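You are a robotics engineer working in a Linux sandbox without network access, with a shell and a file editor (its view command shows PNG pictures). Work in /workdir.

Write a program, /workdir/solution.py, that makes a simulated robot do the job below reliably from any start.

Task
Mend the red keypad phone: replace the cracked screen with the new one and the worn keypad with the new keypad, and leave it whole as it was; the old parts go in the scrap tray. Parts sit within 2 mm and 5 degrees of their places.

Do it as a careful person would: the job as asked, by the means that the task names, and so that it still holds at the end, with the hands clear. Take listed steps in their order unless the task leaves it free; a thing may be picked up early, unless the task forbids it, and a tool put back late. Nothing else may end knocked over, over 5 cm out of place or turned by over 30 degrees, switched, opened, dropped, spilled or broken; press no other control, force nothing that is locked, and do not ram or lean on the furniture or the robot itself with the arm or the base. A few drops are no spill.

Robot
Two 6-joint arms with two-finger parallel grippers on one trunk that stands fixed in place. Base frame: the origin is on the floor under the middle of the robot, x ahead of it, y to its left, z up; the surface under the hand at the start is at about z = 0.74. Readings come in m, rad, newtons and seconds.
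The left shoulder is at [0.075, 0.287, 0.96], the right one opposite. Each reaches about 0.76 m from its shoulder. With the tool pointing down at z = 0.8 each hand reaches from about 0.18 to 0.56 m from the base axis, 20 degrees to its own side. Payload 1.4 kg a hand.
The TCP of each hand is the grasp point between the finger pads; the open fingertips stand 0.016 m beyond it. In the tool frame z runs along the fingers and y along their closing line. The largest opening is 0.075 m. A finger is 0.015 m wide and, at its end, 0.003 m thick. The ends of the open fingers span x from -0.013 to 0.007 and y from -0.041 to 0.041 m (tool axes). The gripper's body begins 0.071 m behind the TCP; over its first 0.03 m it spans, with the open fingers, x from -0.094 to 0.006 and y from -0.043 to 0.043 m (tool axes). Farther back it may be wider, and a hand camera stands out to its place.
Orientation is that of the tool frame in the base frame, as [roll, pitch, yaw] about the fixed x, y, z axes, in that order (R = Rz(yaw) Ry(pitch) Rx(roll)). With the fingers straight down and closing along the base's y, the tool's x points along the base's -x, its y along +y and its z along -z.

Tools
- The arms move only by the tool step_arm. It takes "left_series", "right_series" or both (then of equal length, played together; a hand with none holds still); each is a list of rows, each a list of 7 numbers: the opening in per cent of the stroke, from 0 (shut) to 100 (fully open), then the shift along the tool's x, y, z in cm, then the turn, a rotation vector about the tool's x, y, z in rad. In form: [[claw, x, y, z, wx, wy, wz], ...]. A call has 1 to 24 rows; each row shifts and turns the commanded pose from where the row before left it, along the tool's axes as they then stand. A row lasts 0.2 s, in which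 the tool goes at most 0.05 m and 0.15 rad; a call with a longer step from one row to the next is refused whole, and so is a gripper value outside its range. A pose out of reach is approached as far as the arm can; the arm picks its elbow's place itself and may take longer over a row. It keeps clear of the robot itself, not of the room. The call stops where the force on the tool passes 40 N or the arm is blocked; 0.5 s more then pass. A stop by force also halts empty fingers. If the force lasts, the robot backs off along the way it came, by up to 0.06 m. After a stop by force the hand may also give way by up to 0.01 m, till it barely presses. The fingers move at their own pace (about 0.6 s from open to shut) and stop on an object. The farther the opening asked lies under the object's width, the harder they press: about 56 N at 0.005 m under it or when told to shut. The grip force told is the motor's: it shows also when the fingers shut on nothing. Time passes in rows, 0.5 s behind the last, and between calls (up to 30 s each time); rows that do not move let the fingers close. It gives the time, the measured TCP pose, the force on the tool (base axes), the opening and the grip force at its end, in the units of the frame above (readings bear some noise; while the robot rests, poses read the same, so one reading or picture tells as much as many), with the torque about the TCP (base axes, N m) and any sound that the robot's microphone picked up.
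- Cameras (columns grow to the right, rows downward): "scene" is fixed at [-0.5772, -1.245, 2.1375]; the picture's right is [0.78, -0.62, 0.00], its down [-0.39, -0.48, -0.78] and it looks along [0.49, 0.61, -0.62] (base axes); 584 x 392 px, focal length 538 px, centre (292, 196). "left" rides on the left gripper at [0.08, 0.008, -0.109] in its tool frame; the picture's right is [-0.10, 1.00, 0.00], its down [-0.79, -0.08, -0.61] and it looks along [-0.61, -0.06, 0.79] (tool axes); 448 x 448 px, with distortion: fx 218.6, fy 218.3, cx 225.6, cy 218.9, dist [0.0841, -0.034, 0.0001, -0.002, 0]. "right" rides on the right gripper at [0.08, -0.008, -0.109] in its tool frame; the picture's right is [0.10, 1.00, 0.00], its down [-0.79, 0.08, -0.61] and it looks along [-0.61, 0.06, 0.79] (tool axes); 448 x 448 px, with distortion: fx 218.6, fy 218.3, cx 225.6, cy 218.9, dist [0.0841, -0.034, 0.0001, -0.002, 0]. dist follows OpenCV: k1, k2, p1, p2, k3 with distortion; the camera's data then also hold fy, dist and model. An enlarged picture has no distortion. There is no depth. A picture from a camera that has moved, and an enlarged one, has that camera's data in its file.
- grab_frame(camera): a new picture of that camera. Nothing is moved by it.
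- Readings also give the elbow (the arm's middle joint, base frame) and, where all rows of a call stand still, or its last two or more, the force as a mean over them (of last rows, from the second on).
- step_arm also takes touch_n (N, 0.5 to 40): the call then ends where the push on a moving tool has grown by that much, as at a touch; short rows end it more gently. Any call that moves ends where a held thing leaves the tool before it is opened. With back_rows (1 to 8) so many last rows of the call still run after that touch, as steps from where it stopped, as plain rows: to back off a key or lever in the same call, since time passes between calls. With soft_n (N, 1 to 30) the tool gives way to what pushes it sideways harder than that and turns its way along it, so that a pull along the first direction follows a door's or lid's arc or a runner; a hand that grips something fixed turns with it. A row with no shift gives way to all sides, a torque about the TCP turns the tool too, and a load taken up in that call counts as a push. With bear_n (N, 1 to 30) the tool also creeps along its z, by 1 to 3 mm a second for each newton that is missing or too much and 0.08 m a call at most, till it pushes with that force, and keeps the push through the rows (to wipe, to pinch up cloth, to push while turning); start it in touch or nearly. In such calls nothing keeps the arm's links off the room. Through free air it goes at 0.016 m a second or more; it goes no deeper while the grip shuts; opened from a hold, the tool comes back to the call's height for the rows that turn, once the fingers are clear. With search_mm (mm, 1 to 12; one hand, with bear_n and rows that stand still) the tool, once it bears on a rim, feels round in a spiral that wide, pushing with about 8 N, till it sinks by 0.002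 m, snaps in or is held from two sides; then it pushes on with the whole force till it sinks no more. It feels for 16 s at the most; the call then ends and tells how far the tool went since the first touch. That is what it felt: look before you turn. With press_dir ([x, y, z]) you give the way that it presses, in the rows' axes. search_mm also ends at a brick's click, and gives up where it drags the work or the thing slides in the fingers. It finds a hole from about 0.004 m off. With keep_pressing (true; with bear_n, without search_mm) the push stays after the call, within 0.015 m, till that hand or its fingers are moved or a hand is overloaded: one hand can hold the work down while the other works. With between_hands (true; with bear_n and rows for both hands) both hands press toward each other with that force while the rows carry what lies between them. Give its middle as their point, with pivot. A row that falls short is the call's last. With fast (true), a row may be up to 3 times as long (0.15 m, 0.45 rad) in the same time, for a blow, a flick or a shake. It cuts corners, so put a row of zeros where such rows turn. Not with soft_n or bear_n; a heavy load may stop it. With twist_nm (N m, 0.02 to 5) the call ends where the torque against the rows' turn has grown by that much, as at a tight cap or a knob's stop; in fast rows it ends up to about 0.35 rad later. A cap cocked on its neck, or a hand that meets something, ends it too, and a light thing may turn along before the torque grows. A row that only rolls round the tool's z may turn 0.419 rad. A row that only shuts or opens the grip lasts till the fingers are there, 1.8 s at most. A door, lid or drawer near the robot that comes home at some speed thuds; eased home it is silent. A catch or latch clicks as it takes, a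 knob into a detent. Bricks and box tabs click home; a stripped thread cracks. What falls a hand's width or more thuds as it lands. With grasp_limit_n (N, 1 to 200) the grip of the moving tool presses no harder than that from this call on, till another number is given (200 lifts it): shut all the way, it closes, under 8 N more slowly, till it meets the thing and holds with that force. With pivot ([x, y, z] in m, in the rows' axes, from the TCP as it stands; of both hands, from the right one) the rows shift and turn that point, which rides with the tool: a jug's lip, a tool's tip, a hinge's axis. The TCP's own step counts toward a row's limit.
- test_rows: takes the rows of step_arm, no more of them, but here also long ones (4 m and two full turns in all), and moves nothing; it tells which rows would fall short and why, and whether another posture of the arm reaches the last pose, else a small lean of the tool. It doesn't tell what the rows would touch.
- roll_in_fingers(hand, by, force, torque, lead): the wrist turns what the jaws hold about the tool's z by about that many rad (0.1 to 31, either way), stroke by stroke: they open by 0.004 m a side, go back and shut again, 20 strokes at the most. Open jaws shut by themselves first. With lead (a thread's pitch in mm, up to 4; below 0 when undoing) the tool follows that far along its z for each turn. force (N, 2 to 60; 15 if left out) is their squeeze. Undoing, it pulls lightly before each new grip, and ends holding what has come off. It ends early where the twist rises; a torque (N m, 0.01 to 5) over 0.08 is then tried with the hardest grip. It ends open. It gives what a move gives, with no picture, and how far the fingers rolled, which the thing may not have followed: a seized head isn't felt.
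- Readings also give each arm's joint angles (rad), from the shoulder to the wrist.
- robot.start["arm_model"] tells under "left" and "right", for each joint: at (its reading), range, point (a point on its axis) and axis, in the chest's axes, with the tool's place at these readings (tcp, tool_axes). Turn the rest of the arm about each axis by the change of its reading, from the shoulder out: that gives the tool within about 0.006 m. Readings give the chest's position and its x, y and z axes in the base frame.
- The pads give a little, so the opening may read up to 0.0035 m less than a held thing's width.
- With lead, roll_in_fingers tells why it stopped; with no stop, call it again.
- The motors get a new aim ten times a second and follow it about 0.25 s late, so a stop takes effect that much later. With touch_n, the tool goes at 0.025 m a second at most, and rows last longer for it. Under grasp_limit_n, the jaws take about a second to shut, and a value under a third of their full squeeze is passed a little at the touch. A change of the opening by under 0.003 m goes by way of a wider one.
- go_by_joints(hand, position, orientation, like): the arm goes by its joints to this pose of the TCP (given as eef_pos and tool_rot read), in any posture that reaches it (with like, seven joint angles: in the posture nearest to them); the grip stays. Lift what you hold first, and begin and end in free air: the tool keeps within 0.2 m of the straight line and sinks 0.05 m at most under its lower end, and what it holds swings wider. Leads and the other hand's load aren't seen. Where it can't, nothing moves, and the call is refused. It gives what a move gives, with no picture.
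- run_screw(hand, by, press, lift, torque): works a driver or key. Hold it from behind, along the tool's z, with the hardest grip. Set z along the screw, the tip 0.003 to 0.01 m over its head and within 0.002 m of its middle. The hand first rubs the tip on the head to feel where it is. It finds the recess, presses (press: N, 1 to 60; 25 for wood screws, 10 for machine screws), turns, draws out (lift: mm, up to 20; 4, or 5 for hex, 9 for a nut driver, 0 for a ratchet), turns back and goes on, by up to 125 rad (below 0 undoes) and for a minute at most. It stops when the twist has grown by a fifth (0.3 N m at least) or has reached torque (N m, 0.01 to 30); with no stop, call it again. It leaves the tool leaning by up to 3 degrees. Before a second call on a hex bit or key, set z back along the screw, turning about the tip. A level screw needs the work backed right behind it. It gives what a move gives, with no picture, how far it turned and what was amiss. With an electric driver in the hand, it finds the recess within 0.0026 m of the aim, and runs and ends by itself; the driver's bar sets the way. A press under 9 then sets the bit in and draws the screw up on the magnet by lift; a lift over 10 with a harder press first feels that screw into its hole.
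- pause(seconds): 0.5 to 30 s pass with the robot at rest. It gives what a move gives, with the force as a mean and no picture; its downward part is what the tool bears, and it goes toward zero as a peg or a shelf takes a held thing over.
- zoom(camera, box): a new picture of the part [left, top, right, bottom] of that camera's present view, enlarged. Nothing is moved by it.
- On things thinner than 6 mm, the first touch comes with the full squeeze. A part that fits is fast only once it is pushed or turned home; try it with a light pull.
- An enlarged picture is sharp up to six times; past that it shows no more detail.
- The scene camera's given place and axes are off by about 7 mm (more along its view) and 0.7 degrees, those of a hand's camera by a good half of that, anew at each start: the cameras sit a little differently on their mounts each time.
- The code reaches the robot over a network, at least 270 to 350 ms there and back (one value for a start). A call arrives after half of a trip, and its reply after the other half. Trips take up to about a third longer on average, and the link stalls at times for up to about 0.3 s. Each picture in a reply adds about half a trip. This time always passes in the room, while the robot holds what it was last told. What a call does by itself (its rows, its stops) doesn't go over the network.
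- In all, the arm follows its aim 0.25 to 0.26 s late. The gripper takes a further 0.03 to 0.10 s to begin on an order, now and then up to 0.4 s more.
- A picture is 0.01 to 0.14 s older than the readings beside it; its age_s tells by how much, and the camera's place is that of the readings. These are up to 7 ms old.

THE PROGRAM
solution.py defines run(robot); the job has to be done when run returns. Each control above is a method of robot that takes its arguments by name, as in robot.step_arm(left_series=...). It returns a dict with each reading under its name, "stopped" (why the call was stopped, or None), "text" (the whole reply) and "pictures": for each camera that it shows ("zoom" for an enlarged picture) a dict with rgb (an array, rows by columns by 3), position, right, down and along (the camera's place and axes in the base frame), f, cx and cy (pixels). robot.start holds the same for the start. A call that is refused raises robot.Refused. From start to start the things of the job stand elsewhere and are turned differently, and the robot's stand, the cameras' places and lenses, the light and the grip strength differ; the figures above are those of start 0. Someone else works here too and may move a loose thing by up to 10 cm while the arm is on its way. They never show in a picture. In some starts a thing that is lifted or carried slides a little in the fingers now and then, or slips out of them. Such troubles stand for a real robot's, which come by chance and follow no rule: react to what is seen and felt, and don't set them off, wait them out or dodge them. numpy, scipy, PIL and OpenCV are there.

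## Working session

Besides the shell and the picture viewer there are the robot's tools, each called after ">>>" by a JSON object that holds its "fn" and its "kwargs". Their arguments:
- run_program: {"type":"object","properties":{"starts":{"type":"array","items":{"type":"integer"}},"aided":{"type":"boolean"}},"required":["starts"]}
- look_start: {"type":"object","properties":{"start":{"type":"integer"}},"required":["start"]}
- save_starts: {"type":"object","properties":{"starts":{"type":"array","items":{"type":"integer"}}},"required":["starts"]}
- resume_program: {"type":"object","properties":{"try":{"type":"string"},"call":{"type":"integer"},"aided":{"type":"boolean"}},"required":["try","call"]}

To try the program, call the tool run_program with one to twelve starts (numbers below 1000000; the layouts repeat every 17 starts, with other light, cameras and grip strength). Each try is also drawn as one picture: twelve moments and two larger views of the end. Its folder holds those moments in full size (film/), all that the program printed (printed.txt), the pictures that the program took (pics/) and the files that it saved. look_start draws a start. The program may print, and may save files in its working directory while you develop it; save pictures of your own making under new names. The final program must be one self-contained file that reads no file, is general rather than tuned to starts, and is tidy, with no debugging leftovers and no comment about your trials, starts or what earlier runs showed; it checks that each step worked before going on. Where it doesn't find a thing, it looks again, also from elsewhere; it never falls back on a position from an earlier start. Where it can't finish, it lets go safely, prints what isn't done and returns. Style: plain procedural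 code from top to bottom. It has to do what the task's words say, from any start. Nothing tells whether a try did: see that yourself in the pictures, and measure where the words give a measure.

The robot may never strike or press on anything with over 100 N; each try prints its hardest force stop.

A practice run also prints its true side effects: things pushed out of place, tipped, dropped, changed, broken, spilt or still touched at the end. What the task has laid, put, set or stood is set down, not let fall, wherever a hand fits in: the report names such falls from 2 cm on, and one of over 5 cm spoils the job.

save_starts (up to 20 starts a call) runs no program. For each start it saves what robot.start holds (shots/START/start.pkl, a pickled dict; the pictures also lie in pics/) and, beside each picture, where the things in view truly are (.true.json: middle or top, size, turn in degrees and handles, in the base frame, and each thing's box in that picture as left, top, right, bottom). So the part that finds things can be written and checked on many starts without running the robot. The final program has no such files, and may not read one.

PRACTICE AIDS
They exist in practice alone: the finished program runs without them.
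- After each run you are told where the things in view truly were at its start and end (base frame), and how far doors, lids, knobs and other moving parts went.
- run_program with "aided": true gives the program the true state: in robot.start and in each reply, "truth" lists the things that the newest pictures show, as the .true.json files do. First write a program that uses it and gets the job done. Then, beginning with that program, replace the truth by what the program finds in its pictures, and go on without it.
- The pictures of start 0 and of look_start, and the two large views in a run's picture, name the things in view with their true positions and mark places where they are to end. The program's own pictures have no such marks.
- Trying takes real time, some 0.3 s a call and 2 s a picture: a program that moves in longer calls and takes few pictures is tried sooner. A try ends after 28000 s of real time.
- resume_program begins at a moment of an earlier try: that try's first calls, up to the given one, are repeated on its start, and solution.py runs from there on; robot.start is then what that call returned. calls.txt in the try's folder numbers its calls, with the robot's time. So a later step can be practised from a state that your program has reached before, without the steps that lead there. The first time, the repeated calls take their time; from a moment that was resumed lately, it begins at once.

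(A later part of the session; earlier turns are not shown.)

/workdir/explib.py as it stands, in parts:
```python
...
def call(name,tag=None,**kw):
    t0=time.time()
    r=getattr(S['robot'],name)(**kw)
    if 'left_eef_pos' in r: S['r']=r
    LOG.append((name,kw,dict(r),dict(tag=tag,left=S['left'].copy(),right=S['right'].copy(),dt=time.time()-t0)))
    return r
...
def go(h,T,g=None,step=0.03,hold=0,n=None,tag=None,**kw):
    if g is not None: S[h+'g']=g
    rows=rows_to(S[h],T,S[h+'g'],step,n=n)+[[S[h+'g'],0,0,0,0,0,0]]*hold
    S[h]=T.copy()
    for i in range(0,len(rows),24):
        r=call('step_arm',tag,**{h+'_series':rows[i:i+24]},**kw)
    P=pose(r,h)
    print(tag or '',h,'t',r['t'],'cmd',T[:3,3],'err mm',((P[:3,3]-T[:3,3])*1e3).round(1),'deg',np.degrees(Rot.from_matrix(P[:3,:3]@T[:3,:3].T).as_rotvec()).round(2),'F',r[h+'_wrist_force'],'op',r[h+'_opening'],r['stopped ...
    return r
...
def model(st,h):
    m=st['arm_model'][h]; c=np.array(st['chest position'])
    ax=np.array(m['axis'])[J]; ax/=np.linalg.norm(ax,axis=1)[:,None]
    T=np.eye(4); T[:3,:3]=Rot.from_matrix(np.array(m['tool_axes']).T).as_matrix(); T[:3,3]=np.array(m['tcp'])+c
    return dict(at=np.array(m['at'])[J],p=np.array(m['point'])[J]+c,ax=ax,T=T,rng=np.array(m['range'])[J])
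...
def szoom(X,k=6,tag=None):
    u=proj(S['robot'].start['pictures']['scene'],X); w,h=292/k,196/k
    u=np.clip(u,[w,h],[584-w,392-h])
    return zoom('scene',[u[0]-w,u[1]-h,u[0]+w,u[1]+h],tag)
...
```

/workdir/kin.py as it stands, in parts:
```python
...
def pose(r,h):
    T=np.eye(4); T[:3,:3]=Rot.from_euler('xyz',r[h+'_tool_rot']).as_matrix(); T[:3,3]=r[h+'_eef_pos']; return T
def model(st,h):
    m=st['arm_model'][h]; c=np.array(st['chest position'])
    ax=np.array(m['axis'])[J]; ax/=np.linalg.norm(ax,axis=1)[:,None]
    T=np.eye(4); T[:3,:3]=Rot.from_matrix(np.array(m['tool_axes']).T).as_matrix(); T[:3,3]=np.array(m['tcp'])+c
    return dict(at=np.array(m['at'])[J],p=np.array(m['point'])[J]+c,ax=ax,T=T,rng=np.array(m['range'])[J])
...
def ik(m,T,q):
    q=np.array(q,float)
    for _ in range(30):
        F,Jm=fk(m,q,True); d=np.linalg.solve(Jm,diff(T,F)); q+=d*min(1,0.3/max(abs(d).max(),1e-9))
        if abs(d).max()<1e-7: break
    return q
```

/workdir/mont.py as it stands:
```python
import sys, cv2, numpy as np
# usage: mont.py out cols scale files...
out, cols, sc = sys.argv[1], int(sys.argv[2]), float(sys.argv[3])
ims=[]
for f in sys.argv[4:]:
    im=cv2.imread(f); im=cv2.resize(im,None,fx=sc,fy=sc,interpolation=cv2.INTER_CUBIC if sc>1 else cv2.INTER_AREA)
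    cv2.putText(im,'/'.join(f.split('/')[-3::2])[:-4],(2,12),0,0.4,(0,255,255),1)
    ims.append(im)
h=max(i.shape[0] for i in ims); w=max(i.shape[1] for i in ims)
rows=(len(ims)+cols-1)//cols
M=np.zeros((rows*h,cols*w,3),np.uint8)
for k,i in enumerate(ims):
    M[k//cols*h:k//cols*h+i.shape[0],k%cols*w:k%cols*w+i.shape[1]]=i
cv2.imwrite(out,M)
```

>>> {"fn": "run_program", "kwargs": {"starts": [0,2], "aided": true}}

```text
start 0: the program ran to its end; ended at 145 s after 111 calls; force stops 0; side effects: none; picture: runs/005_start0/film.png
truly, at the start (base frame, m): new screen middle [0.494, -0.19, 0.755], turned -90.0 degrees; new keypad middle [0.406, -0.189, 0.757], turned -90.0 degrees; keypad phone body middle [0.405, 0.01, 0.766], turned -90.0 degrees; red front cover middle [0.405, 0.01, 0.773], turned -90.0 degrees; cracked screen middle [0.431, 0.01, 0.772], turned -90.0 degrees; worn keypad middle [0.38, 0.01, 0.773], turned -90.0 degrees; mend scrap top [0.393, 0.292, 0.744], turned -67.0 degrees; spares board middle [0.446, -0.189, 0.746], turned -90.0 degrees; phone vice middle [0.405, 0.01, 0.753], turned -90.0 degrees; scrap tray middle [0.393, 0.292, 0.752], turned -67.0 degrees
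truly, at the end (base frame, m): new screen middle [0.494, -0.19, 0.755], turned -90.0 degrees; new keypad middle [0.406, -0.189, 0.757], turned -90.0 degrees; keypad phone body middle [0.405, 0.01, 0.766], turned -90.0 degrees; red front cover middle [0.405, 0.01, 0.773], turned -90.0 degrees; cracked screen middle [0.431, 0.01, 0.772], turned -90.0 degrees; worn keypad middle [0.38, 0.01, 0.773], turned -90.0 degrees; mend scrap top [0.393, 0.292, 0.744], turned -67.0 degrees; phone vice middle [0.405, 0.01, 0.753], turned -90.0 degrees; scrap tray middle [0.393, 0.292, 0.752], turned -67.0 degrees; spares board middle [0.446, -0.189, 0.746], turned -90.0 degrees; leaflet middle [0.738, 0.004, 0.873], turned -92.0 degrees; orange cloth middle [0.669, -0.321, 0.757], its own corners [[0.651, -0.348, 0.741], [0.682, -0.411, 0.741], [0.689, -0.382, 0.767], [0.662, -0.335, 0.8]], 16% lying open; green cloth middle [0.665, 0.338, 0.757], its own corners [[0.67, 0.446, 0.741], [0.706, 0.324, 0.748], [0.657, 0.285, 0.783], [0.586, 0.421, 0.741]], 35% lying open
.53 -3.32 -1.42] F [-8.1, -1.3, -0.9] op 0.075 None
 right t 53.6 cmd [ 0.4803 -0.19    0.8254] err mm [-13.2  -3.1 -13.9] deg [-0.23  5.    0.93] F [5.0, 0.1, -1.0] op 0.075 None
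 right t 57.8 cmd [ 0.4902 -0.1965  0.8263] err mm [2.5 2.5 6.9] deg [-0.25 -2.01 -1.18] F [-7.0, -0.8, -0.8] op 0.075 None
 right t 64.1 cmd [ 0.4902 -0.1835  0.8263] err mm [4.1 0.6 6.8] deg [ 1.71 -0.97  1.61] F [-4.8, -2.9, -0.1] op 0.075 None
 right t 68.3 cmd [ 0.325 -0.09   0.85 ] err mm [ 7.5 -1.6 -9.5] deg [-0.9  -0.68 -1.47] F [4.8, 3.2, -1.1] op 0.075 None
 right t 69.5 cmd [ 0.325 -0.09   0.85 ] err mm [ 6.8 -1.5 -9.1] deg [-0.67 -0.51 -0.78] F [5.4, 2.6, -1.3] op 0.075 None
 right t 71.3 cmd [ 0.325 -0.09   0.85 ] err mm [ 6.5 -1.6 -9.1] deg [-0.67 -0.4  -0.72] F [4.7, 3.3, -2.2] op 0.038 None
 right t 73.2 cmd [ 0.325 -0.09   0.85 ] err mm [ 6.2 -1.6 -9.4] deg [-0.67 -0.4  -0.61] F [3.5, 2.5, -1.8] op 0.011 None
 right t 75.6 cmd [0.405 0.01  0.83 ] err mm [-8.  -3.7  7.7] deg [0.86 1.37 1.  ] F [-4.5, -4.9, 0.4] op 0.011 None
 right t 113.1 cmd [ 0.3  -0.3   0.95] err mm [ 3.5 -3.1 -8.7] deg [-1.18  0.13 -1.98] F [0.4, 0.2, -2.4] op 0.011 None
 left t 114.9 cmd [0.4004 0.292  0.8498] err mm [-14.1   3.    2.2] deg [-0.43  2.12 -0.31] F [-4.5, 0.8, -0.3] op 0.075 None
 left t 117.3 cmd [0.3723 0.292  0.8295] err mm [-13.8   0.2  -6.3] deg [-0.66  4.09 -0.49] F [3.7, 0.8, -0.2] op 0.075 None
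 left t 121.0 cmd [0.3861 0.28   0.831 ] err mm [ 1.1 -0.3  1.8] deg [-1.   -1.13 -1.55] F [-3.9, 1.8, -0.3] op 0.075 None
 left t 126.7 cmd [0.3861 0.304  0.831 ] err mm [-0.8  1.7  1.6] deg [ 1.16 -1.16  2.1 ] F [-4.0, -2.4, -0.7] op 0.075 None
 left t 129.6 cmd [0.405  0.0307 0.8505] err mm [8.5 1.2 6.9] deg [-0.65 -3.08  0.15] F [-5.6, 2.7, -1.4] op 0.075 None
 left t 133.2 cmd [0.3904 0.0246 0.8505] err mm [ -4.6   3.  -12. ] deg [ 1.07  2.55 -1.98] F [5.8, -2.3, -1.3] op 0.075 None
 left t 136.9 cmd [0.3911 0.01   0.852 ] err mm [ 2.2 -1.5  5. ] deg [-1.97 -0.67 -1.51] F [-3.7, 4.2, -1.4] op 0.075 None
 left t 139.7 cmd [0.325 0.11  0.85 ] err mm [ 7.8 -2.  -8.6] deg [ 1.42 -1.48  1.14] F [3.3, -3.1, -1.4] op 0.075 None
 left t 140.8 cmd [0.325 0.11  0.85 ] err mm [ 5.7 -2.4 -8.5] deg [ 0.9  -0.91  0.44] F [4.1, -2.8, -1.4] op 0.075 None
 left t 142.7 cmd [0.325 0.11  0.85 ] err mm [ 5.5 -2.4 -8.5] deg [ 0.9  -0.91  0.44] F [3.9, -3.3, -1.8] op 0.038 None
 left t 144.5 cmd [0.325 0.11  0.85 ] err mm [ 5.5 -2.1 -8.5] deg [ 0.9  -0.8   0.33] F [3.4, -3.0, -1.9] op 0.011 None

start 2: the program ran to its end; ended at 145 s after 111 calls; force stops 0; side effects: none; picture: runs/005_start2/film.png
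truly, at the start (base frame, m): new screen middle [0.462, -0.196, 0.755], turned -59.0 degrees; new keypad middle [0.386, -0.242, 0.757], turned -59.0 degrees; keypad phone body middle [0.455, 0.01, 0.766], turned -90.0 degrees; red front cover middle [0.455, 0.01, 0.773], turned -90.0 degrees; cracked screen middle [0.481, 0.01, 0.772], turned -90.0 degrees; worn keypad middle [0.43, 0.01, 0.773], turned -90.0 degrees; mend scrap top [0.457, 0.285, 0.744], turned -81.0 degrees; phone vice middle [0.455, 0.01, 0.753], turned -90.0 degrees; spares board middle [0.421, -0.221, 0.746], turned -59.0 degrees; scrap tray middle [0.457, 0.285, 0.752], turned -81.0 degrees
truly, at the end (base frame, m): new screen middle [0.462, -0.196, 0.755], turned -59.0 degrees; new keypad middle [0.386, -0.242, 0.757], turned -59.0 degrees; keypad phone body middle [0.455, 0.01, 0.766], turned -90.0 degrees; red front cover middle [0.455, 0.01, 0.773], turned -90.0 degrees; cracked screen middle [0.481, 0.01, 0.772], turned -90.0 degrees; worn keypad middle [0.43, 0.01, 0.773], turned -90.0 degrees; mend scrap top [0.457, 0.285, 0.744], turned -81.0 degrees; phone vice middle [0.455, 0.01, 0.753], turned -90.0 degrees; scrap tray middle [0.457, 0.285, 0.752], turned -81.0 degrees; spares board middle [0.421, -0.221, 0.746], turned -59.0 degrees; leaflet middle [0.695, -0.007, 0.873], turned -88.0 degrees; green cloth middle [0.715, 0.338, 0.757], its own corners [[0.72, 0.446, 0.741], [0.756, 0.324, 0.748], [0.707, 0.285, 0.783], [0.636, 0.421, 0.741]], 35% lying open
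ne
 right t 55.2 cmd [ 0.4502 -0.2031  0.8254] err mm [-27.1 -36.6  -0.9] deg [-1.37  3.74 -0.7 ] F [4.0, 0.8, -0.8] op 0.0749 None
 right t 59.4 cmd [ 0.4621 -0.2035  0.8263] err mm [-14.8 -35.3  10.4] deg [-0.39 -1.22 -1.51] F [-5.1, 0.0, -0.6] op 0.0749 None
 right t 65.7 cmd [ 0.4554 -0.1923  0.8263] err mm [-19.3 -34.4   1.2] deg [0.87 0.64 2.09] F [-1.9, -1.1, -1.7] op 0.0749 None
 right t 69.2 cmd [ 0.375 -0.09   0.85 ] err mm [-15.  -37.3   9.8] deg [-0.04 -1.49 -1.01] F [-5.0, -2.8, -1.3] op 0.0749 None
 right t 70.3 cmd [ 0.375 -0.09   0.85 ] err mm [-15.3 -37.5   9.8] deg [-0.1  -1.32 -0.78] F [-4.2, -3.0, -0.7] op 0.0749 None
 right t 72.3 cmd [ 0.375 -0.09   0.85 ] err mm [-15.  -37.1   9.9] deg [-0.03 -1.43 -0.72] F [-2.9, -2.6, 0.5] op 0.0381 None
 right t 74.1 cmd [ 0.375 -0.09   0.85 ] err mm [-15.2 -36.8  10. ] deg [ 0.2  -1.2  -0.49] F [-3.1, -2.5, -0.9] op 0.0109 None
 right t 76.5 cmd [0.455 0.01  0.83 ] err mm [-25.1 -37.7  13.3] deg [0.74 1.31 1.32] F [-4.6, -3.5, 0.2] op 0.0109 None
 right t 113.3 cmd [ 0.3  -0.3   0.95] err mm [-12.9 -35.5  -3.8] deg [-0.88  0.93 -1.8 ] F [0.8, 0.4, -2.7] op 0.0109 None
 left t 115.2 cmd [0.4644 0.285  0.8498] err mm [-6.2  4.9  4.1] deg [0.21 0.11 0.02] F [-6.2, 0.2, 0.0] op 0.0749 None
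 left t 117.5 cmd [0.4363 0.285  0.8295] err mm [-12.4   2.   -9.4] deg [-0.34  4.32 -0.24] F [5.2, 0.5, -1.0] op 0.0749 None
 left t 121.1 cmd [0.4501 0.273  0.831 ] err mm [0.  1.4 4.2] deg [-0.78 -1.2  -1.3 ] F [-6.3, 1.2, -0.4] op 0.0749 None
 left t 126.7 cmd [0.4501 0.297  0.831 ] err mm [-0.4 -0.6  3.5] deg [ 1.05 -0.98  1.51] F [-5.4, -1.0, -0.2] op 0.0749 None
 left t 129.6 cmd [0.455  0.0307 0.8505] err mm [ 7.  -0.8  8.7] deg [-0.64 -2.61  0.16] F [-6.6, 3.1, -0.8] op 0.0749 None
 left t 133.1 cmd [0.4404 0.0246 0.8505] err mm [ -2.2   3.6 -13.9] deg [ 0.93  2.35 -1.67] F [6.5, -3.4, -0.7] op 0.0749 None
 left t 136.7 cmd [0.4411 0.01   0.852 ] err mm [ 3.5 -0.6  7.5] deg [-1.7  -0.79 -1.52] F [-5.0, 5.5, -0.6] op 0.0749 None
 left t 139.4 cmd [0.375 0.11  0.85 ] err mm [  7.4  -1.3 -10.6] deg [ 1.3  -0.96  1.25] F [4.8, -2.5, -0.2] op 0.0749 None
 left t 140.6 cmd [0.375 0.11  0.85 ] err mm [  4.8  -1.4 -10.4] deg [ 1.01 -0.28  0.72] F [5.0, -2.5, -0.9] op 0.0749 None
 left t 142.5 cmd [0.375 0.11  0.85 ] err mm [  4.1  -1.3 -10.1] deg [1.01 0.01 0.72] F [2.6, -2.3, -1.1] op 0.0381 None
 left t 144.4 cmd [0.375 0.11  0.85 ] err mm [ 3.8 -1.1 -9.9] deg [1.01 0.01 0.61] F [3.1, -2.7, -1.4] op 0.0109 None
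```

```bash
cd /workdir; ls runs; python3 - <<'E'
from kin import *
import glob
for f in sorted(glob.glob('runs/*/log.pkl'))[-2:]:
    L=pickle.load(open(f,'rb'))
    print(f,sum(l[3]['dt'] for l in L[1:]))
    m=model(L[0][2],'right'); q0=None
    for n,kw,r,e in L[1:]:
        if n=='step_arm' and e['tag'] in('ramp','app'):
            q=np.array(r['right_joint angles'])[J]; qm=ik(m,pose(r,'right'),q)
            if q0 is None: q0=q
            print(e['tag'],((q-e['qs'][-1])*1e3).round(0),((qm-e['qs'][-1])*1e3).round(1),((q-q0)*1e3).round(0))
E
```

```text
002_start0
003_start0
004_start13
005_start0
005_start2
runs/005_start0/log.pkl 137.68914580345154
ramp [ -8. -38.  34. -28. -27. -12.] [ -8.2 -36.7  31.9 -25.7 -25.7 -14.3] [0. 0. 0. 0. 0. 0.]
ramp [-10. -40.  36. -30. -27. -13.] [ -9.8 -38.4  33.2 -27.  -27.3 -13.9] [0. 0. 0. 0. 2. 1.]
ramp [ -9. -35.  28. -22. -26. -15.] [ -8.7 -32.6  22.4 -18.5 -24.7 -14.9] [  3.   7. -10.  10.   5.   1.]
ramp [-11. -37.  28. -24. -28. -17.] [-10.3 -35.1  25.2 -21.1 -27.  -18.4] [  3.   7. -12.  10.   5.   1.]
ramp [-13. -38.  30. -26. -30. -19.] [-11.7 -37.2  27.5 -23.9 -28.2 -20. ] [  3.   8. -12.  10.   5.   1.]
ramp [-10. -36.  30. -22. -26. -14.] [ -8.5 -36.4  30.9 -24.  -25.3 -13.9] [  8.  12. -14.  16.  11.   8.]
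ramp [-10. -38.  30. -24. -27. -14.] [-10.1 -36.6  29.6 -22.3 -26.4 -15.1] [ 10.  12. -16.  16.  12.  10.]
ramp [-12. -38.  32. -26. -29. -16.] [-11.4 -37.6  29.7 -22.9 -28.  -14.3] [ 10.  14. -16.  16.  12.  10.]
ramp [-12. -40.  33. -27. -31. -16.] [-12.4 -38.3  29.8 -24.1 -29.8 -15.4] [ 12.  14. -17.  17.  12.  12.]
ramp [-11. -39.  29. -23. -27. -18.] [-10.3 -36.7  26.1 -21.  -27.  -18.6] [ 15.  17. -23.  23.  18.  12.]
ramp [-11. -37.  30. -25. -26. -17.] [-10.5 -35.3  27.  -23.3 -25.5 -16.5] [ 17.  21. -24.  23.  21.  15.]
ramp [-11. -39.  32. -27. -26. -13.] [-10.8 -38.   30.2 -26.4 -25.5 -14. ] [ 19.  21. -24.  23.  23.  21.]
ramp [-10. -38.  28. -22. -25. -15.] [-10.6 -36.8  26.4 -21.4 -25.5 -17.9] [ 22.  24. -30.  30.  26.  21.]
ramp [-12. -38.  29. -24. -25. -17.] [-10.9 -37.3  25.8 -20.5 -25.8 -17.9] [ 22.  26. -31.  30.  28.  21.]
app [ -9. -42.  36. -31. -26. -16.] [ -8.5 -41.5  34.5 -31.2 -25.4 -18.1] [ 24.  19. -19.  26.  18.  17.]
app [-11. -42.  32. -27. -26. -16.] [-10.7 -41.7  32.5 -27.5 -26.9 -18. ] [ 22.  21. -23.  28.  21.  17.]
app [-11. -39.  27. -26. -28. -21.] [-10.6 -39.2  27.5 -26.9 -28.7 -22.9] [ 22.  21. -30.  26.  21.  14.]
app [ -9. -41.  29. -28. -25. -17.] [ -9.8 -40.3  29.3 -29.  -25.9 -17.8] [ 28.  15. -26.  28.  19.  15.]
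app [-10. -46.  44. -34. -24. -19.] [-10.1 -46.6  43.9 -34.1 -24.1 -19.8] [21. 15. -9. 24. 18. 14.]
app [ -9. -38.  29. -25. -26. -16.] [ -9.4 -37.1  26.9 -26.1 -26.3 -14.6] [ 22.  21. -28.  33.  21.  17.]
app [-11. -44.  35. -27. -26. -20.] [-10.4 -44.3  34.2 -27.3 -26.5 -20.5] [ 24.  21. -26.  30.  21.  15.]
app [-11. -43.  33. -25. -26. -17.] [-10.4 -42.3  31.  -26.4 -26.7 -17.9] [ 22.  19. -24.  30.  18.  14.]
runs/005_start2/log.pkl 134.52079820632935
ramp [ -41. -208.  321. -145.  -25.  -46.] [ -40.8 -209.3  322.7 -145.2  -24.1  -45.5] [0. 0. 0. 0. 0. 0.]
ramp [ -41. -210.  322. -147.  -27.  -46.] [ -40.7 -208.8  321.7 -145.6  -26.3  -45.3] [ 2.  0. -1.  0.  0.  2.]
ramp [ -41. -212.  324. -149.  -29.  -46.] [ -42.  -212.   326.4 -151.   -29.2  -46.9] [ 4.  0. -1.  0.  0.  4.]
ramp [ -41. -214.  326. -151.  -31.  -47.] [ -41.2 -214.2  328.2 -152.2  -30.7  -46.2] [ 6.  0. -1.  0.  0.  5.]
ramp [ -40. -206.  319. -144.  -30.  -45.] [ -39.6 -205.7  320.6 -146.6  -29.7  -45.3] [  9.  10. -10.   9.   3.   9.]
ramp [ -40. -208.  319. -146.  -30.  -45.] [ -40.8 -207.1  321.5 -147.   -30.4  -44.4] [ 11.  10. -12.   9.   5.  11.]
ramp [ -39. -210.  321. -148.  -25.  -46.] [ -39.  -208.1  321.1 -147.6  -24.3  -44.4] [ 14.  10. -12.   9.  12.  12.]
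ramp [ -39. -212.  323. -150.  -25.  -44.] [ -39.7 -209.8  322.4 -149.1  -26.1  -45.2] [ 16.  10. -12.   9.  14.  16.]
ramp [ -39. -212.  325. -152.  -25.  -44.] [ -40.  -214.7  329.3 -154.4  -26.6  -45.7] [ 18.  12. -12.   9.  16.  18.]
ramp [ -40. -214.  327. -151.  -26.  -45.] [ -40.3 -213.4  328.5 -153.2  -27.1  -45.5] [ 19.  12. -12.  12.  17.  19.]
ramp [ -40. -212.  329. -153.  -26.  -45.] [ -40.5 -211.7  327.5 -152.3  -26.2  -45.1] [ 21.  16. -12.  12.  19.  21.]
ramp [ -42. -214.  329. -155.  -28.  -45.] [ -41.  -213.2  329.1 -154.1  -27.9  -45.6] [ 21.  16. -14.  12.  19.  23.]
ramp [ -42. -216.  331. -157.  -30.  -47.] [ -42.2 -214.9  331.  -156.1  -29.8  -46.8] [ 23.  16. -14.  12.  19.  23.]
ramp [ -35. -218.  333. -159.  -21.  -42.] [ -35.2 -218.   335.1 -159.1  -20.9  -41.7] [ 32.  16. -14.  12.  30.  30.]
app [ -42. -174.  258. -101.  -27.  -55.] [ -42.2 -175.1  258.4 -101.4  -27.7  -56. ] [   0. -124.  225.  -65.   21.  -12.]
app [ -43. -174.  251. -110.  -29.  -56.] [ -42.1 -174.5  252.7 -112.2  -31.   -55. ] [   0. -122.  218.  -77.   21.  -12.]
app [ -40. -181.  262. -115.  -29.  -52.] [ -39.6 -179.8  262.  -114.8  -28.4  -50. ] [   2. -131.  227.  -84.   23.   -7.]
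app [ -40. -177.  258. -114.  -27.  -54.] [ -39.9 -176.9  259.2 -112.2  -26.2  -53.2] [   6. -131.  225.  -79.   21.  -12.]
app [ -42. -186.  262. -121.  -26.  -53.] [ -40.9 -186.5  262.4 -121.   -24.6  -52.8] [  -1. -136.  231.  -84.   19.  -10.]
app [ -43. -183.  262. -116.  -27.  -55.] [ -43.9 -182.6  263.6 -117.2  -28.6  -55. ] [  -3. -135.  227.  -79.   24.  -12.]
app [ -44. -182.  263. -115.  -30.  -54.] [ -43.5 -182.4  264.7 -116.   -29.6  -54.1] [   0. -128.  224.  -79.   21.   -9.]
app [ -43. -177.  257. -118.  -31.  -57.] [ -42.9 -178.8  258.3 -119.1  -30.7  -56.6] [  -1. -126.  222.  -84.   17.  -16.]
```

```bash
cd /workdir; P=runs/005_start0/pics; F=($(ls $P/*zoom.png)); python3 mont.py tmp/a.png 4 1 ${F[2]} ${F[3]} ${F[4]} ${F[5]} ${F[7]} ${F[8]} ${F[9]} ${F[16]} ${F[17]} ${F[19]} ${F[25]} ${F[27]} ${F[30]} ${F[31]} ${F[33]} ${F[35]}
```

```text
(no output)
```

View /workdir/tmp/a.png

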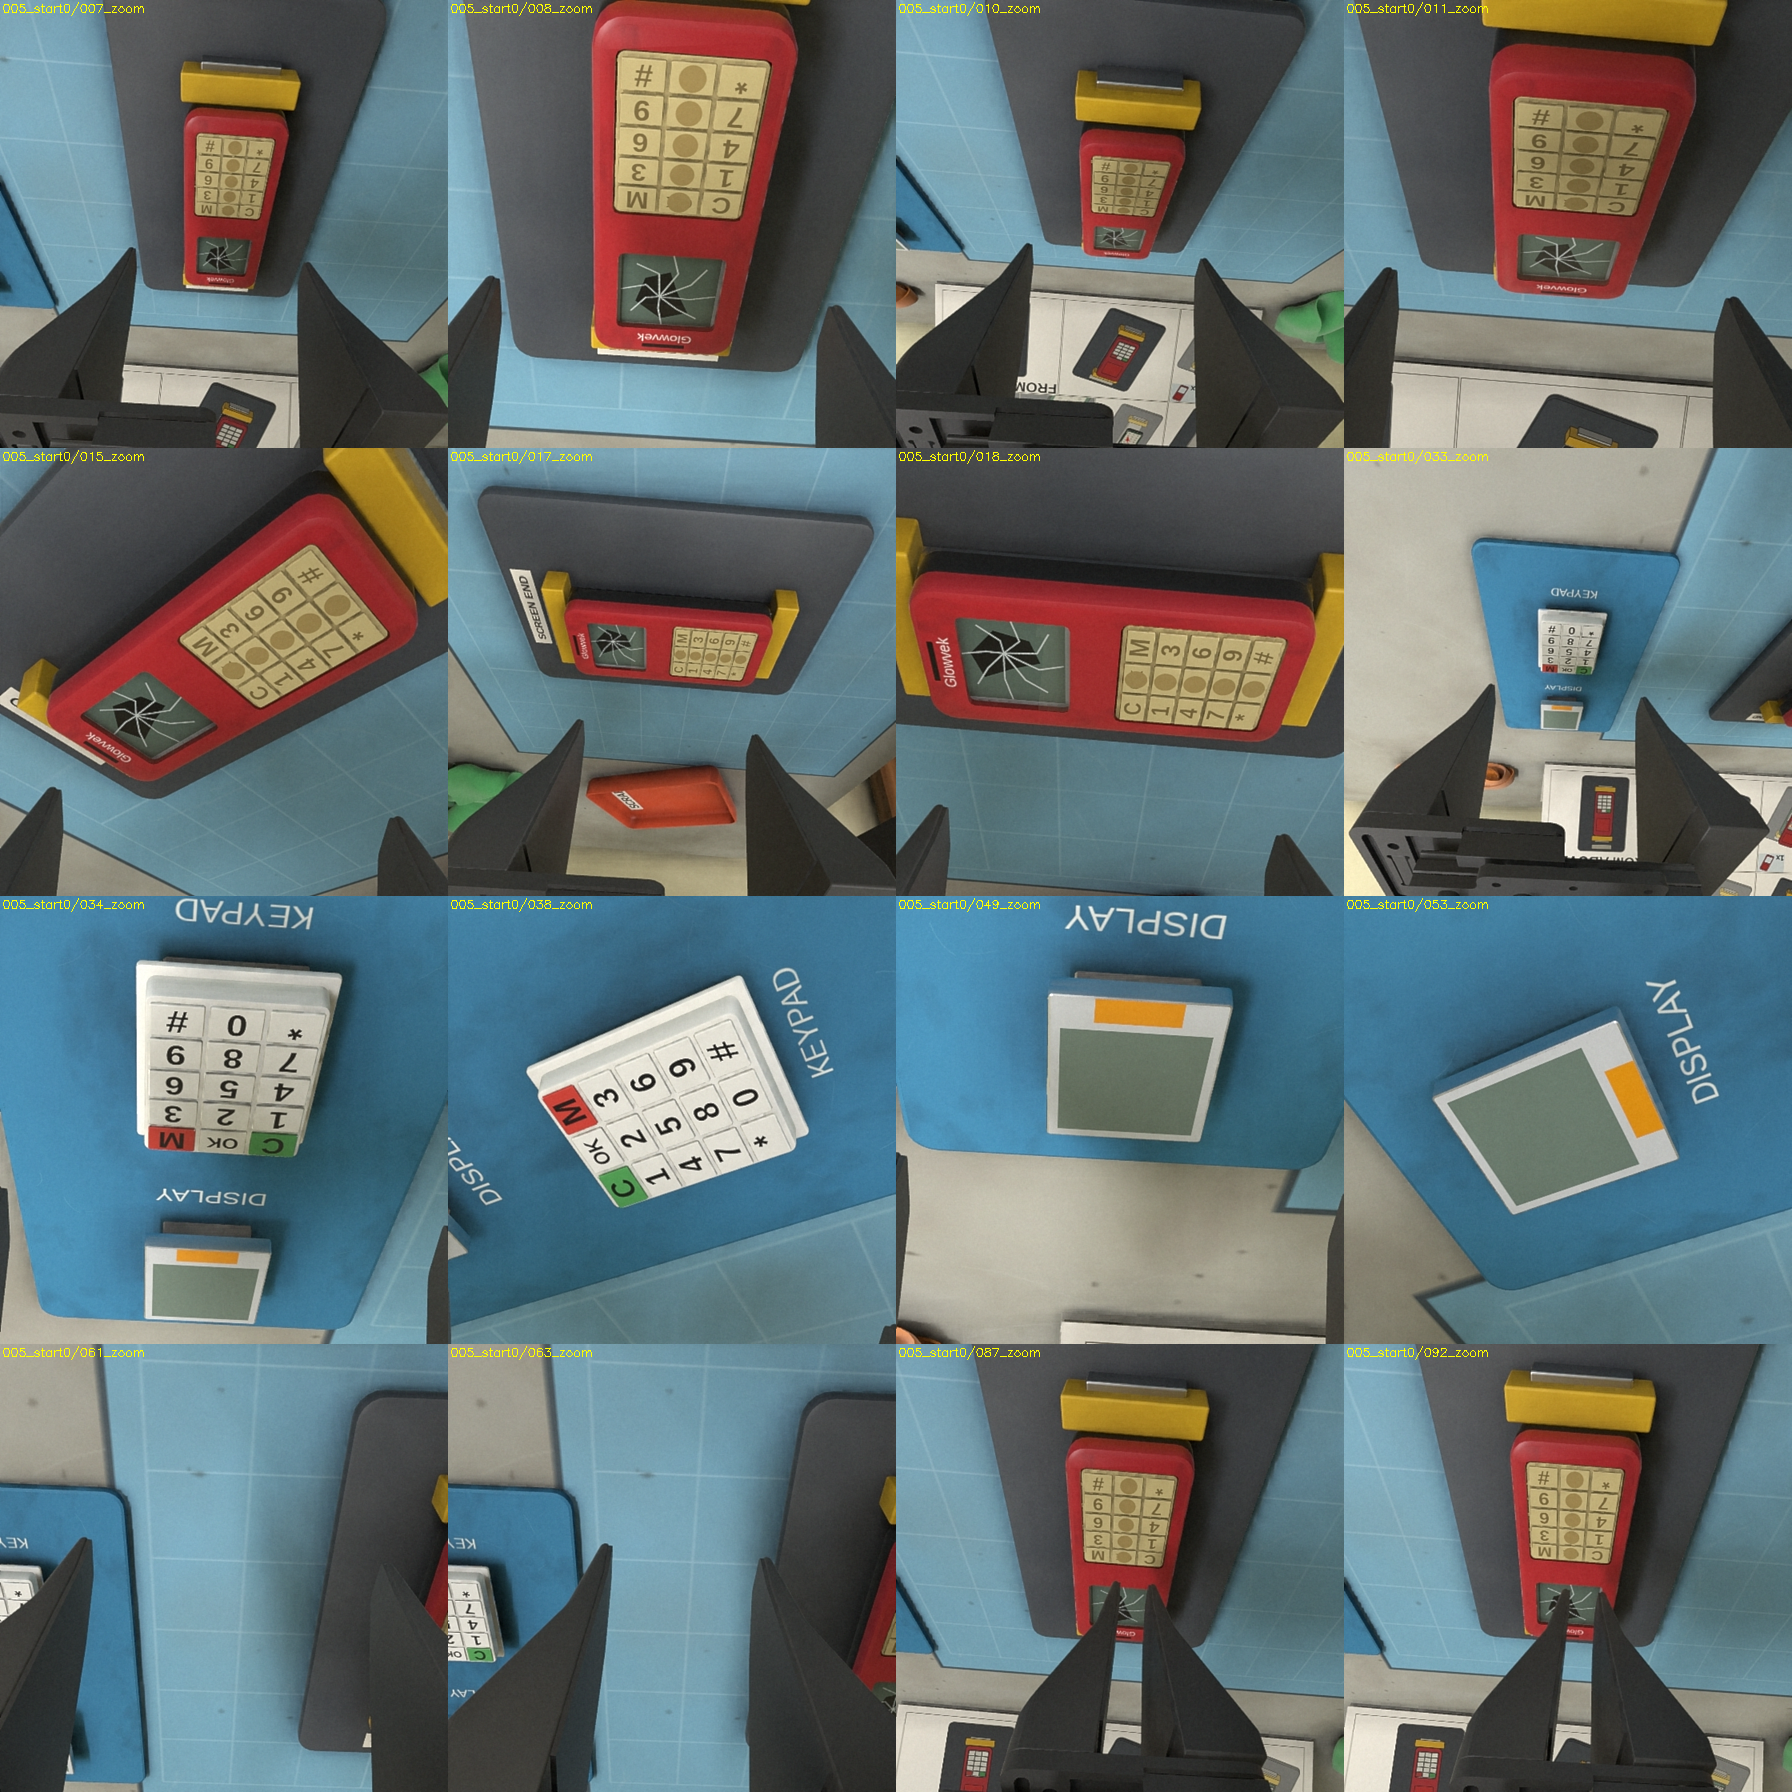

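```bash
cd /workdir
cat > vis.py <<'E'
import numpy as np, cv2
from scipy.spatial.transform import Rotation as Rot
from scipy.ndimage import gaussian_filter1d
inv=np.linalg.inv
MM=1e-3
def frame(p=(0,0,0),yaw=0.0):
    T=np.eye(4); T[:3,:3]=Rot.from_euler('z',yaw).as_matrix(); T[:3,3]=p; return T
def apply(T,P): return np.asarray(P)@T[:3,:3].T+T[:3,3]
def gap(A,B): return np.r_[A[:3,3]-B[:3,3],Rot.from_matrix(A[:3,:3]@B[:3,:3].T).as_rotvec()]
def moved(T,d):
    U=T.copy(); U[:3,:3]=Rot.from_rotvec(d[3:]).as_matrix()@T[:3,:3]; U[:3,3]+=d[:3]; return U
def cam(p):
    C=np.eye(4); C[:3,:3]=Rot.from_matrix(np.c_[p['right'],p['down'],p['along']]).as_matrix(); C[:3,3]=p['position']; return C
def project(pic,P):
    Q=apply(inv(pic['pose']),P)
    return Q[...,:2]/np.maximum(Q[...,2:],1e-3)*pic['f']+(pic['cx']-0.5,pic['cy']-0.5)
def sample(img,uv):
    uv=uv.astype(np.float32); f=uv.reshape(len(uv),-1,2)
    return cv2.remap(img,f[...,0],f[...,1],cv2.INTER_LINEAR).reshape(uv.shape[:-1]+img.shape[2:])
def pieces(edges,length=4.0):
    """edges: (axis, across, z, lo, hi, colour below, colour above)"""
    out=[]
    for k,(axis,c,z,lo,hi,a,b) in enumerate(edges):
        n=int(np.clip(round((hi-lo)/length),1,14)); h=(hi-lo)/n/2
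        for t in np.linspace(lo+h,hi-h,n):
            p,d,e=((c,t,z),(0,min(h,3),0),(1,0,0)) if axis=='x' else ((t,c,z),(min(h,3),0,0),(0,1,0))
            out.append(np.r_[np.r_[p,d,e]*MM,np.log(np.add(b,20.))-np.log(np.add(a,20.)),k])
    o=np.array(out)
    return dict(at=o[:,:3],half=o[:,3:6],across=o[:,6:9],step=o[:,9:12],edge=o[:,12].astype(int))
def profiles(pic,m,T,reach):
    P=apply(T,m['at']); uv=project(pic,P)
    t=project(pic,apply(T,m['at']+m['half']))-uv
    n=t[:,::-1]*(1,-1)/np.maximum(np.linalg.norm(t,axis=1,keepdims=True),1e-9)
    n*=np.sign(((project(pic,apply(T,m['at']+m['across']))-uv)*n).sum(1,keepdims=True))
    s=np.arange(-reach-5,reach+6)
    g=uv[:,None,None]+s[None,:,None,None]*n[:,None,None]+np.linspace(-.85,.85,7)[None,None,:,None]*t[:,None,None]
    col=sample(pic['img'],g).mean(2); free=sample(pic['free'],g).min(2)>0.99
    size=np.linalg.norm(m['step'],axis=1,keepdims=True); e=m['step']/size
    lg=np.log(col+20); d=lg[:,7:-3]-lg[:,3:-7]
    al=(d*e[:,None]).sum(2); cs=al/(np.linalg.norm(d,axis=2)+1e-6)
    ok=free[:,8:-2]&free[:,2:-8]&free[:,5:-5]
    score=np.sqrt(np.clip(al/size/0.7-0.1,0,1))*np.clip((cs-0.5)/0.35,0,1)*ok
    slope=np.einsum('nsc,nc->ns',gaussian_filter1d(col,0.9,axis=1,order=1),e)[:,4:-4]
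    a,b,c=slope[:,:-2],slope[:,1:-1],slope[:,2:]
    peak=(b>=a)&(b>c)
    where=s[5:-5]+np.where(peak,0.5*(a-c)/np.minimum(a-2*b+c,-1e-9),0)
    return uv,n,score,peak,where,ok[:,reach]
def jac(pic,m,T,n):
    uv=project(pic,apply(T,m['at']))
    return uv,np.stack([((project(pic,apply(moved(T,d),m['at']))-uv)*n).sum(1)/1e-5 for d in np.eye(6)*1e-5],1)
def fit(pic,m,T0,shift,turn,tilt,rise,detail=False):
    px=pic['f']/np.linalg.norm(T0[:3,3]-pic['pose'][:3,3])
    prior=1/np.array([shift,shift,rise,tilt,tilt,turn])**2
    span=np.abs(m['at'][:,:2]).max()
    reach=int(px*(1.5*shift+turn*span))+4
    uv,n,score,peak,where,seen=profiles(pic,m,T0,reach)
    _,Jm=jac(pic,m,T0,n)
    k=max(shift/12,0.7/px); xs=np.arange(-shift,shift+k/2,k); ts=np.linspace(-turn,turn,2*int(turn*span/k/1.5)+3)
    grid=np.stack(np.meshgrid(xs,xs,0,0,0,ts),-1).reshape(-1,6)
    wide=cv2.dilate((score*peak).astype(np.float32),np.ones((1,1+2*int(0.5+k*px*0.7)),np.uint8)); wide=gaussian_filter1d(wide,max(1,k*px),axis=1)
    idx=np.clip(np.rint(grid@Jm.T).astype(int)+reach,0,2*reach)
    tot=wide[np.arange(len(uv)),idx].sum(1)*(1-0.04*(grid**2*prior).sum(1))
    T=moved(T0,grid[tot.argmax()])
    sig=max(2.5,k*px*2.5)
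    for sig in np.geomspace(sig,1.0,4):
        uv,n,score,peak,where,seen=profiles(pic,m,T,int(3*sig)+2)
        for _ in range(3):
            now,Jm=jac(pic,m,T,n)
            off=where-((now-uv)*n).sum(1,keepdims=True)
            like=score*peak*np.exp(-0.5*(off/(1.5*sig))**2)
            i=like.argmax(1); rows=np.arange(len(i)); r=off[rows,i]; w=like[rows,i]/(1+(r/sig)**2)/(0.7*sig)**2
            H=Jm.T@(Jm*w[:,None])+np.diag(prior)
            T=moved(T,np.linalg.solve(H,Jm.T@(w*r)-prior*gap(T,T0)))
    good=(like[rows,i]>0.2)&(abs(r)<1.5)
    q=good.sum()/max(seen.sum(),0.3*len(seen))
    if detail: return T,q,dict(uv=uv+n*where[rows,i][:,None],n=n,r=r,good=good,seen=seen,like=like[rows,i],sd=np.sqrt(np.diag(inv(H))))
    return T,q
def bird(pic,T,half,step):
    xs=np.arange(half[0],-half[0]-step/2,-step); ys=np.arange(half[1],-half[1]-step/2,-step)
    X,Y=np.meshgrid(xs,ys,indexing='ij'); uv=project(pic,apply(T,np.stack([X,Y,0*X],-1)))
    return sample(pic['img'],uv),sample(pic['free'],uv)
def finger_hulls(opening,margin):
    out=[]
    for s in (1,-1):
        y=opening/2/MM
        for pts in ([(6,0,16),(6,2.5,16),(-6,0,16),(-6,2.5,16),(6,0,-12),(6,8,-12),(-35,0,-12),(-35,8,-12)],
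                    [(6,0,-12),(6,8,-12),(-35,0,-12),(-35,8,-12),(6,0,-66),(6,32,-55),(6,32,-66),(-90,0,-60),(-90,32,-60)]):
            out.append(np.array([(a,s*(y+b),c) for a,b,c in pts])*MM)
    out.append(np.array([(a,b,c) for a in (7,-94) for b in (-75,75) for c in (-62,-100)])*MM)
    return out
def prep(p,tool=None,opening=0.075,margin=0.007):
    pic=dict(p); pic['pose']=cam(p); pic['img']=p['rgb'].astype(np.float32); free=np.ones(p['rgb'].shape[:2],np.float32)
    if tool is not None:
        for h in finger_hulls(opening,margin):
            poly=cv2.convexHull(np.clip(project(pic,apply(tool,h)),-5000,5000).astype(np.int32))
            cv2.fillConvexPoly(free,poly,0); cv2.polylines(free,[poly],True,0,max(1,int(2*margin*p['f']/0.14)))
    pic['free']=free; return pic
def draw(pic,m,T,d=None,k=2,im=None):
    if im is None:
        im=cv2.resize((pic['img']*(0.6+0.4*pic['free'][...,None]))[...,::-1].astype(np.uint8),None,fx=k,fy=k,interpolation=cv2.INTER_CUBIC)
    a=project(pic,apply(T,m['at']-m['half']*.7)); b=project(pic,apply(T,m['at']+m['half']*.7))
    for i in range(len(a)):
        c=(0,255,0) if d is None or d['good'][i] else ((255,0,255) if d['seen'][i] else (128,128,128))
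        if max(abs(a[i]).max(),abs(b[i]).max())<3000: cv2.line(im,tuple((((a[i]+.5)*k-.5)*16).astype(int).tolist()),tuple((((b[i]+.5)*k-.5)*16).astype(int).tolist()),c,1,cv2.LINE_AA,4)
    return im
def tile(ims,cols,f='tmp/a.png'):
    h=max(i.shape[0] for i in ims); w=max(i.shape[1] for i in ims); M=np.zeros(((len(ims)+cols-1)//cols*h,cols*w,3),np.uint8)
    for k,i in enumerate(ims): M[k//cols*h:k//cols*h+i.shape[0],k%cols*w:k%cols*w+i.shape[1]]=i
    cv2.imwrite(f,M)
def gridded(pic,T,half,step=0.2e-3,every=10):
    im,_=bird(pic,T,np.array(half)*MM,step); im=np.ascontiguousarray(im[...,::-1]).clip(0,255).astype(np.uint8)
    for v in range(-200,200,every):
        r=int(round((half[0]-v)*MM/step)); c=int(round((half[1]-v)*MM/step))
        cv2.putText(im,str(v),(0,r+4),0,0.35,(255,255,255),1); cv2.putText(im,str(v),(c-8,10),0,0.35,(255,255,255),1)
        for u in range(-200,200,every): cv2.circle(im,(int(round((half[1]-u)*MM/step)),r),1,(0,255,255),-1)
    return im
def loadpics(run):
    import pickle, kin
    L=pickle.load(open(f'runs/{run}/log.pkl','rb')); out=[]; r0=L[0][2]; tr={}
    for i,(n,kw,r,e) in enumerate(L):
        if 'left_eef_pos' in r: r0=r
        for t in r.get('truth') or []: tr={**tr,t['name']:t}
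        if n=='zoom' and kw['camera']!='scene':
            h=kw['camera']; p=prep(r['pictures']['zoom'],kin.pose(r0,h),r0[h+'_opening'])
            p.update(tag=e['tag'],hand=h,i=i,read=r0,truth=tr,tool=kin.pose(r0,h),run=run,cmd=e[h]); out.append(p)
    return out
def tframe(p,name,z=None):
    t=p['truth'][name]; return frame([t['centre'][0],t['centre'][1],t['foot_top_z'][0] if z is None else z],np.radians(t['yaw']+90))
def box(x0,x1,y0,y1,z,i,o,trim=1.0,sides='nfrl'):
    E=dict(n=['x',x0,z,y0+trim,y1-trim,o,i],f=['x',x1,z,y0+trim,y1-trim,i,o],r=['y',y0,z,x0+trim,x1-trim,o,i],l=['y',y1,z,x0+trim,x1-trim,i,o])
    return [E[s] for s in sides]
E
cat > t1.py <<'E'
from vis import *
np.set_printoptions(precision=2,suppress=True,linewidth=200)
MAT=(90,145,172);PL=(66,68,74);YE=(180,145,30);RED=(160,35,42);TAN=(185,165,110);DK=(35,36,40);GL=(70,95,85)
E=box(-95,95,-60,60,8,PL,MAT,12)+box(-66,-56,-26,26,26,YE,PL,1.5,'frl')+box(-56,56,-24,24,35,RED,PL,10,'rl')+box(-47,-4,-17,17,38,TAN,RED,2)+box(14,44,-15,15,37,GL,RED,2)
m=pieces(E); ims=[];B=[]
for p in loadpics('005_start0'):
    if p['tag']=='phone' and p['f']<400:
        T0=tframe(p,'phone vice'); T,q,d=fit(p,m,T0,0.03,0.1,0.08,0.02,True); T,q,d=fit(p,m,T,0.01,0.05,0.08,0.02,True)
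        print(p['i'],p['hand'],round(q,2),gap(T,T0)*1e3); ims.append(draw(p,m,T,d,1))
        if p['i'] in (4,17): B+=[gridded(p,T@frame([0,0,z*MM]),(100,35),0.25e-3) for z in (8,26,37)]
tile(ims,5); tile(B,6,'tmp/b.png')
E
python3 t1.py
```

```text
3 right 0.65 [-3.1774  1.3386 -0.0439 16.7665 36.509  48.8463]
6 right 0.6 [ 0.364   2.5388 -2.02    5.2823 12.1865 47.285 ]
9 right 0.65 [  3.8596   1.5177  -4.8885 -27.1408   0.3733  37.7077]
12 right 0.71 [ 3.9676  1.9374 -5.9573  4.2443 -0.6072 38.0596]
15 right 0.62 [ 1.1088  2.0144 -5.4071 19.3779 -0.8793 38.3605]
18 right 0.61 [ -0.703   -1.4407  -1.7141  -4.9692 -22.2568  29.5586]
22 right 0.66 [  2.1862  -0.5169  -4.8211 -27.6292  11.7609  48.6863]
97 left 0.62 [ -5.0145  -6.5171  -0.7476 -24.6062  37.8728 -19.9429]
100 left 0.58 [ -0.1435  -4.187   -0.8667 -25.6043  20.2187 -12.6442]
103 left 0.67 [ -3.1399   1.5089   1.3356  15.2539  41.3641 -17.1123]Traceback (most recent call last):
  File "/workdir/t1.py", line 11, in <module>
    tile(ims,5); tile(B,6,'tmp/b.png')
                 ~~~~^^^^^^^^^^^^^^^^^
  File "/workdir/vis.py", line 107, in tile
    h=max(i.shape[0] for i in ims); w=max(i.shape[1] for i in ims); M=np.zeros(((len(ims)+cols-1)//cols*h,cols*w,3),np.uint8)
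ValueError: max() iterable argument is empty
```

View /workdir/tmp/a.png

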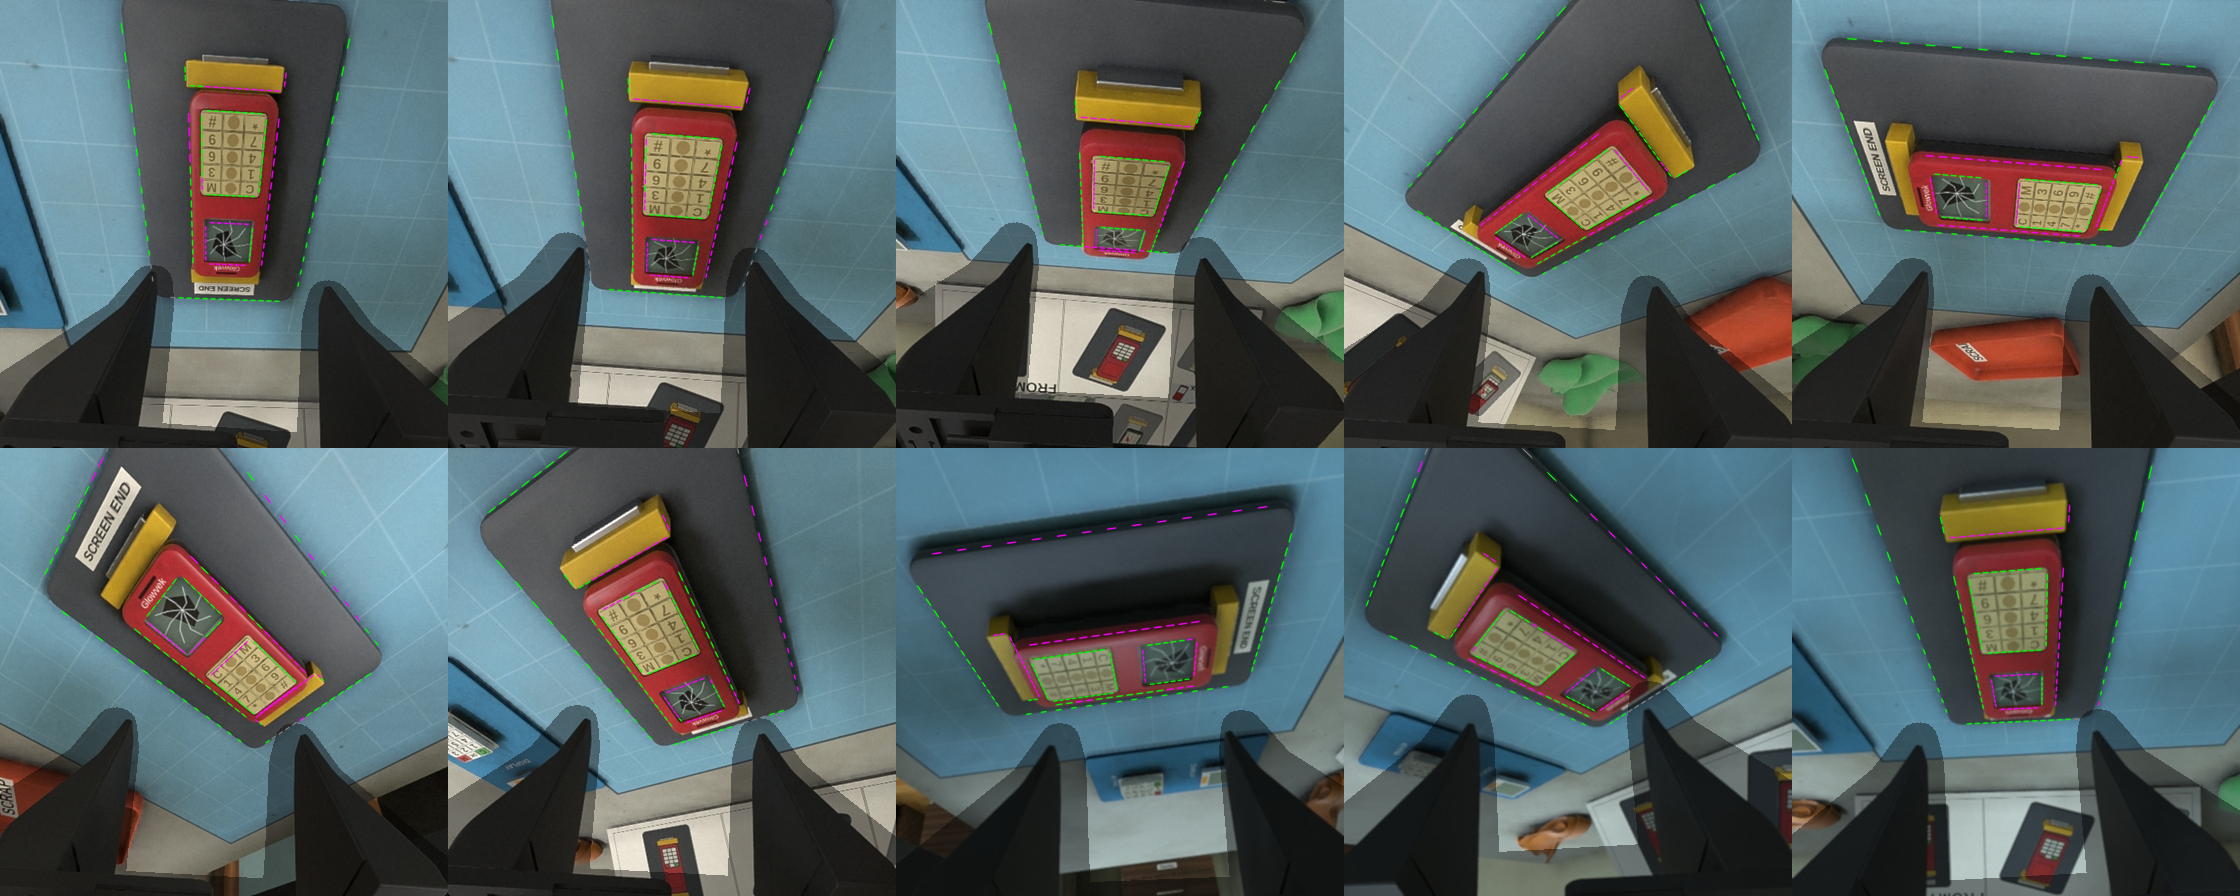

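View /workdir/tmp/b.png

```text
The path /workdir/tmp/b.png does not exist. Please provide a valid path.
```

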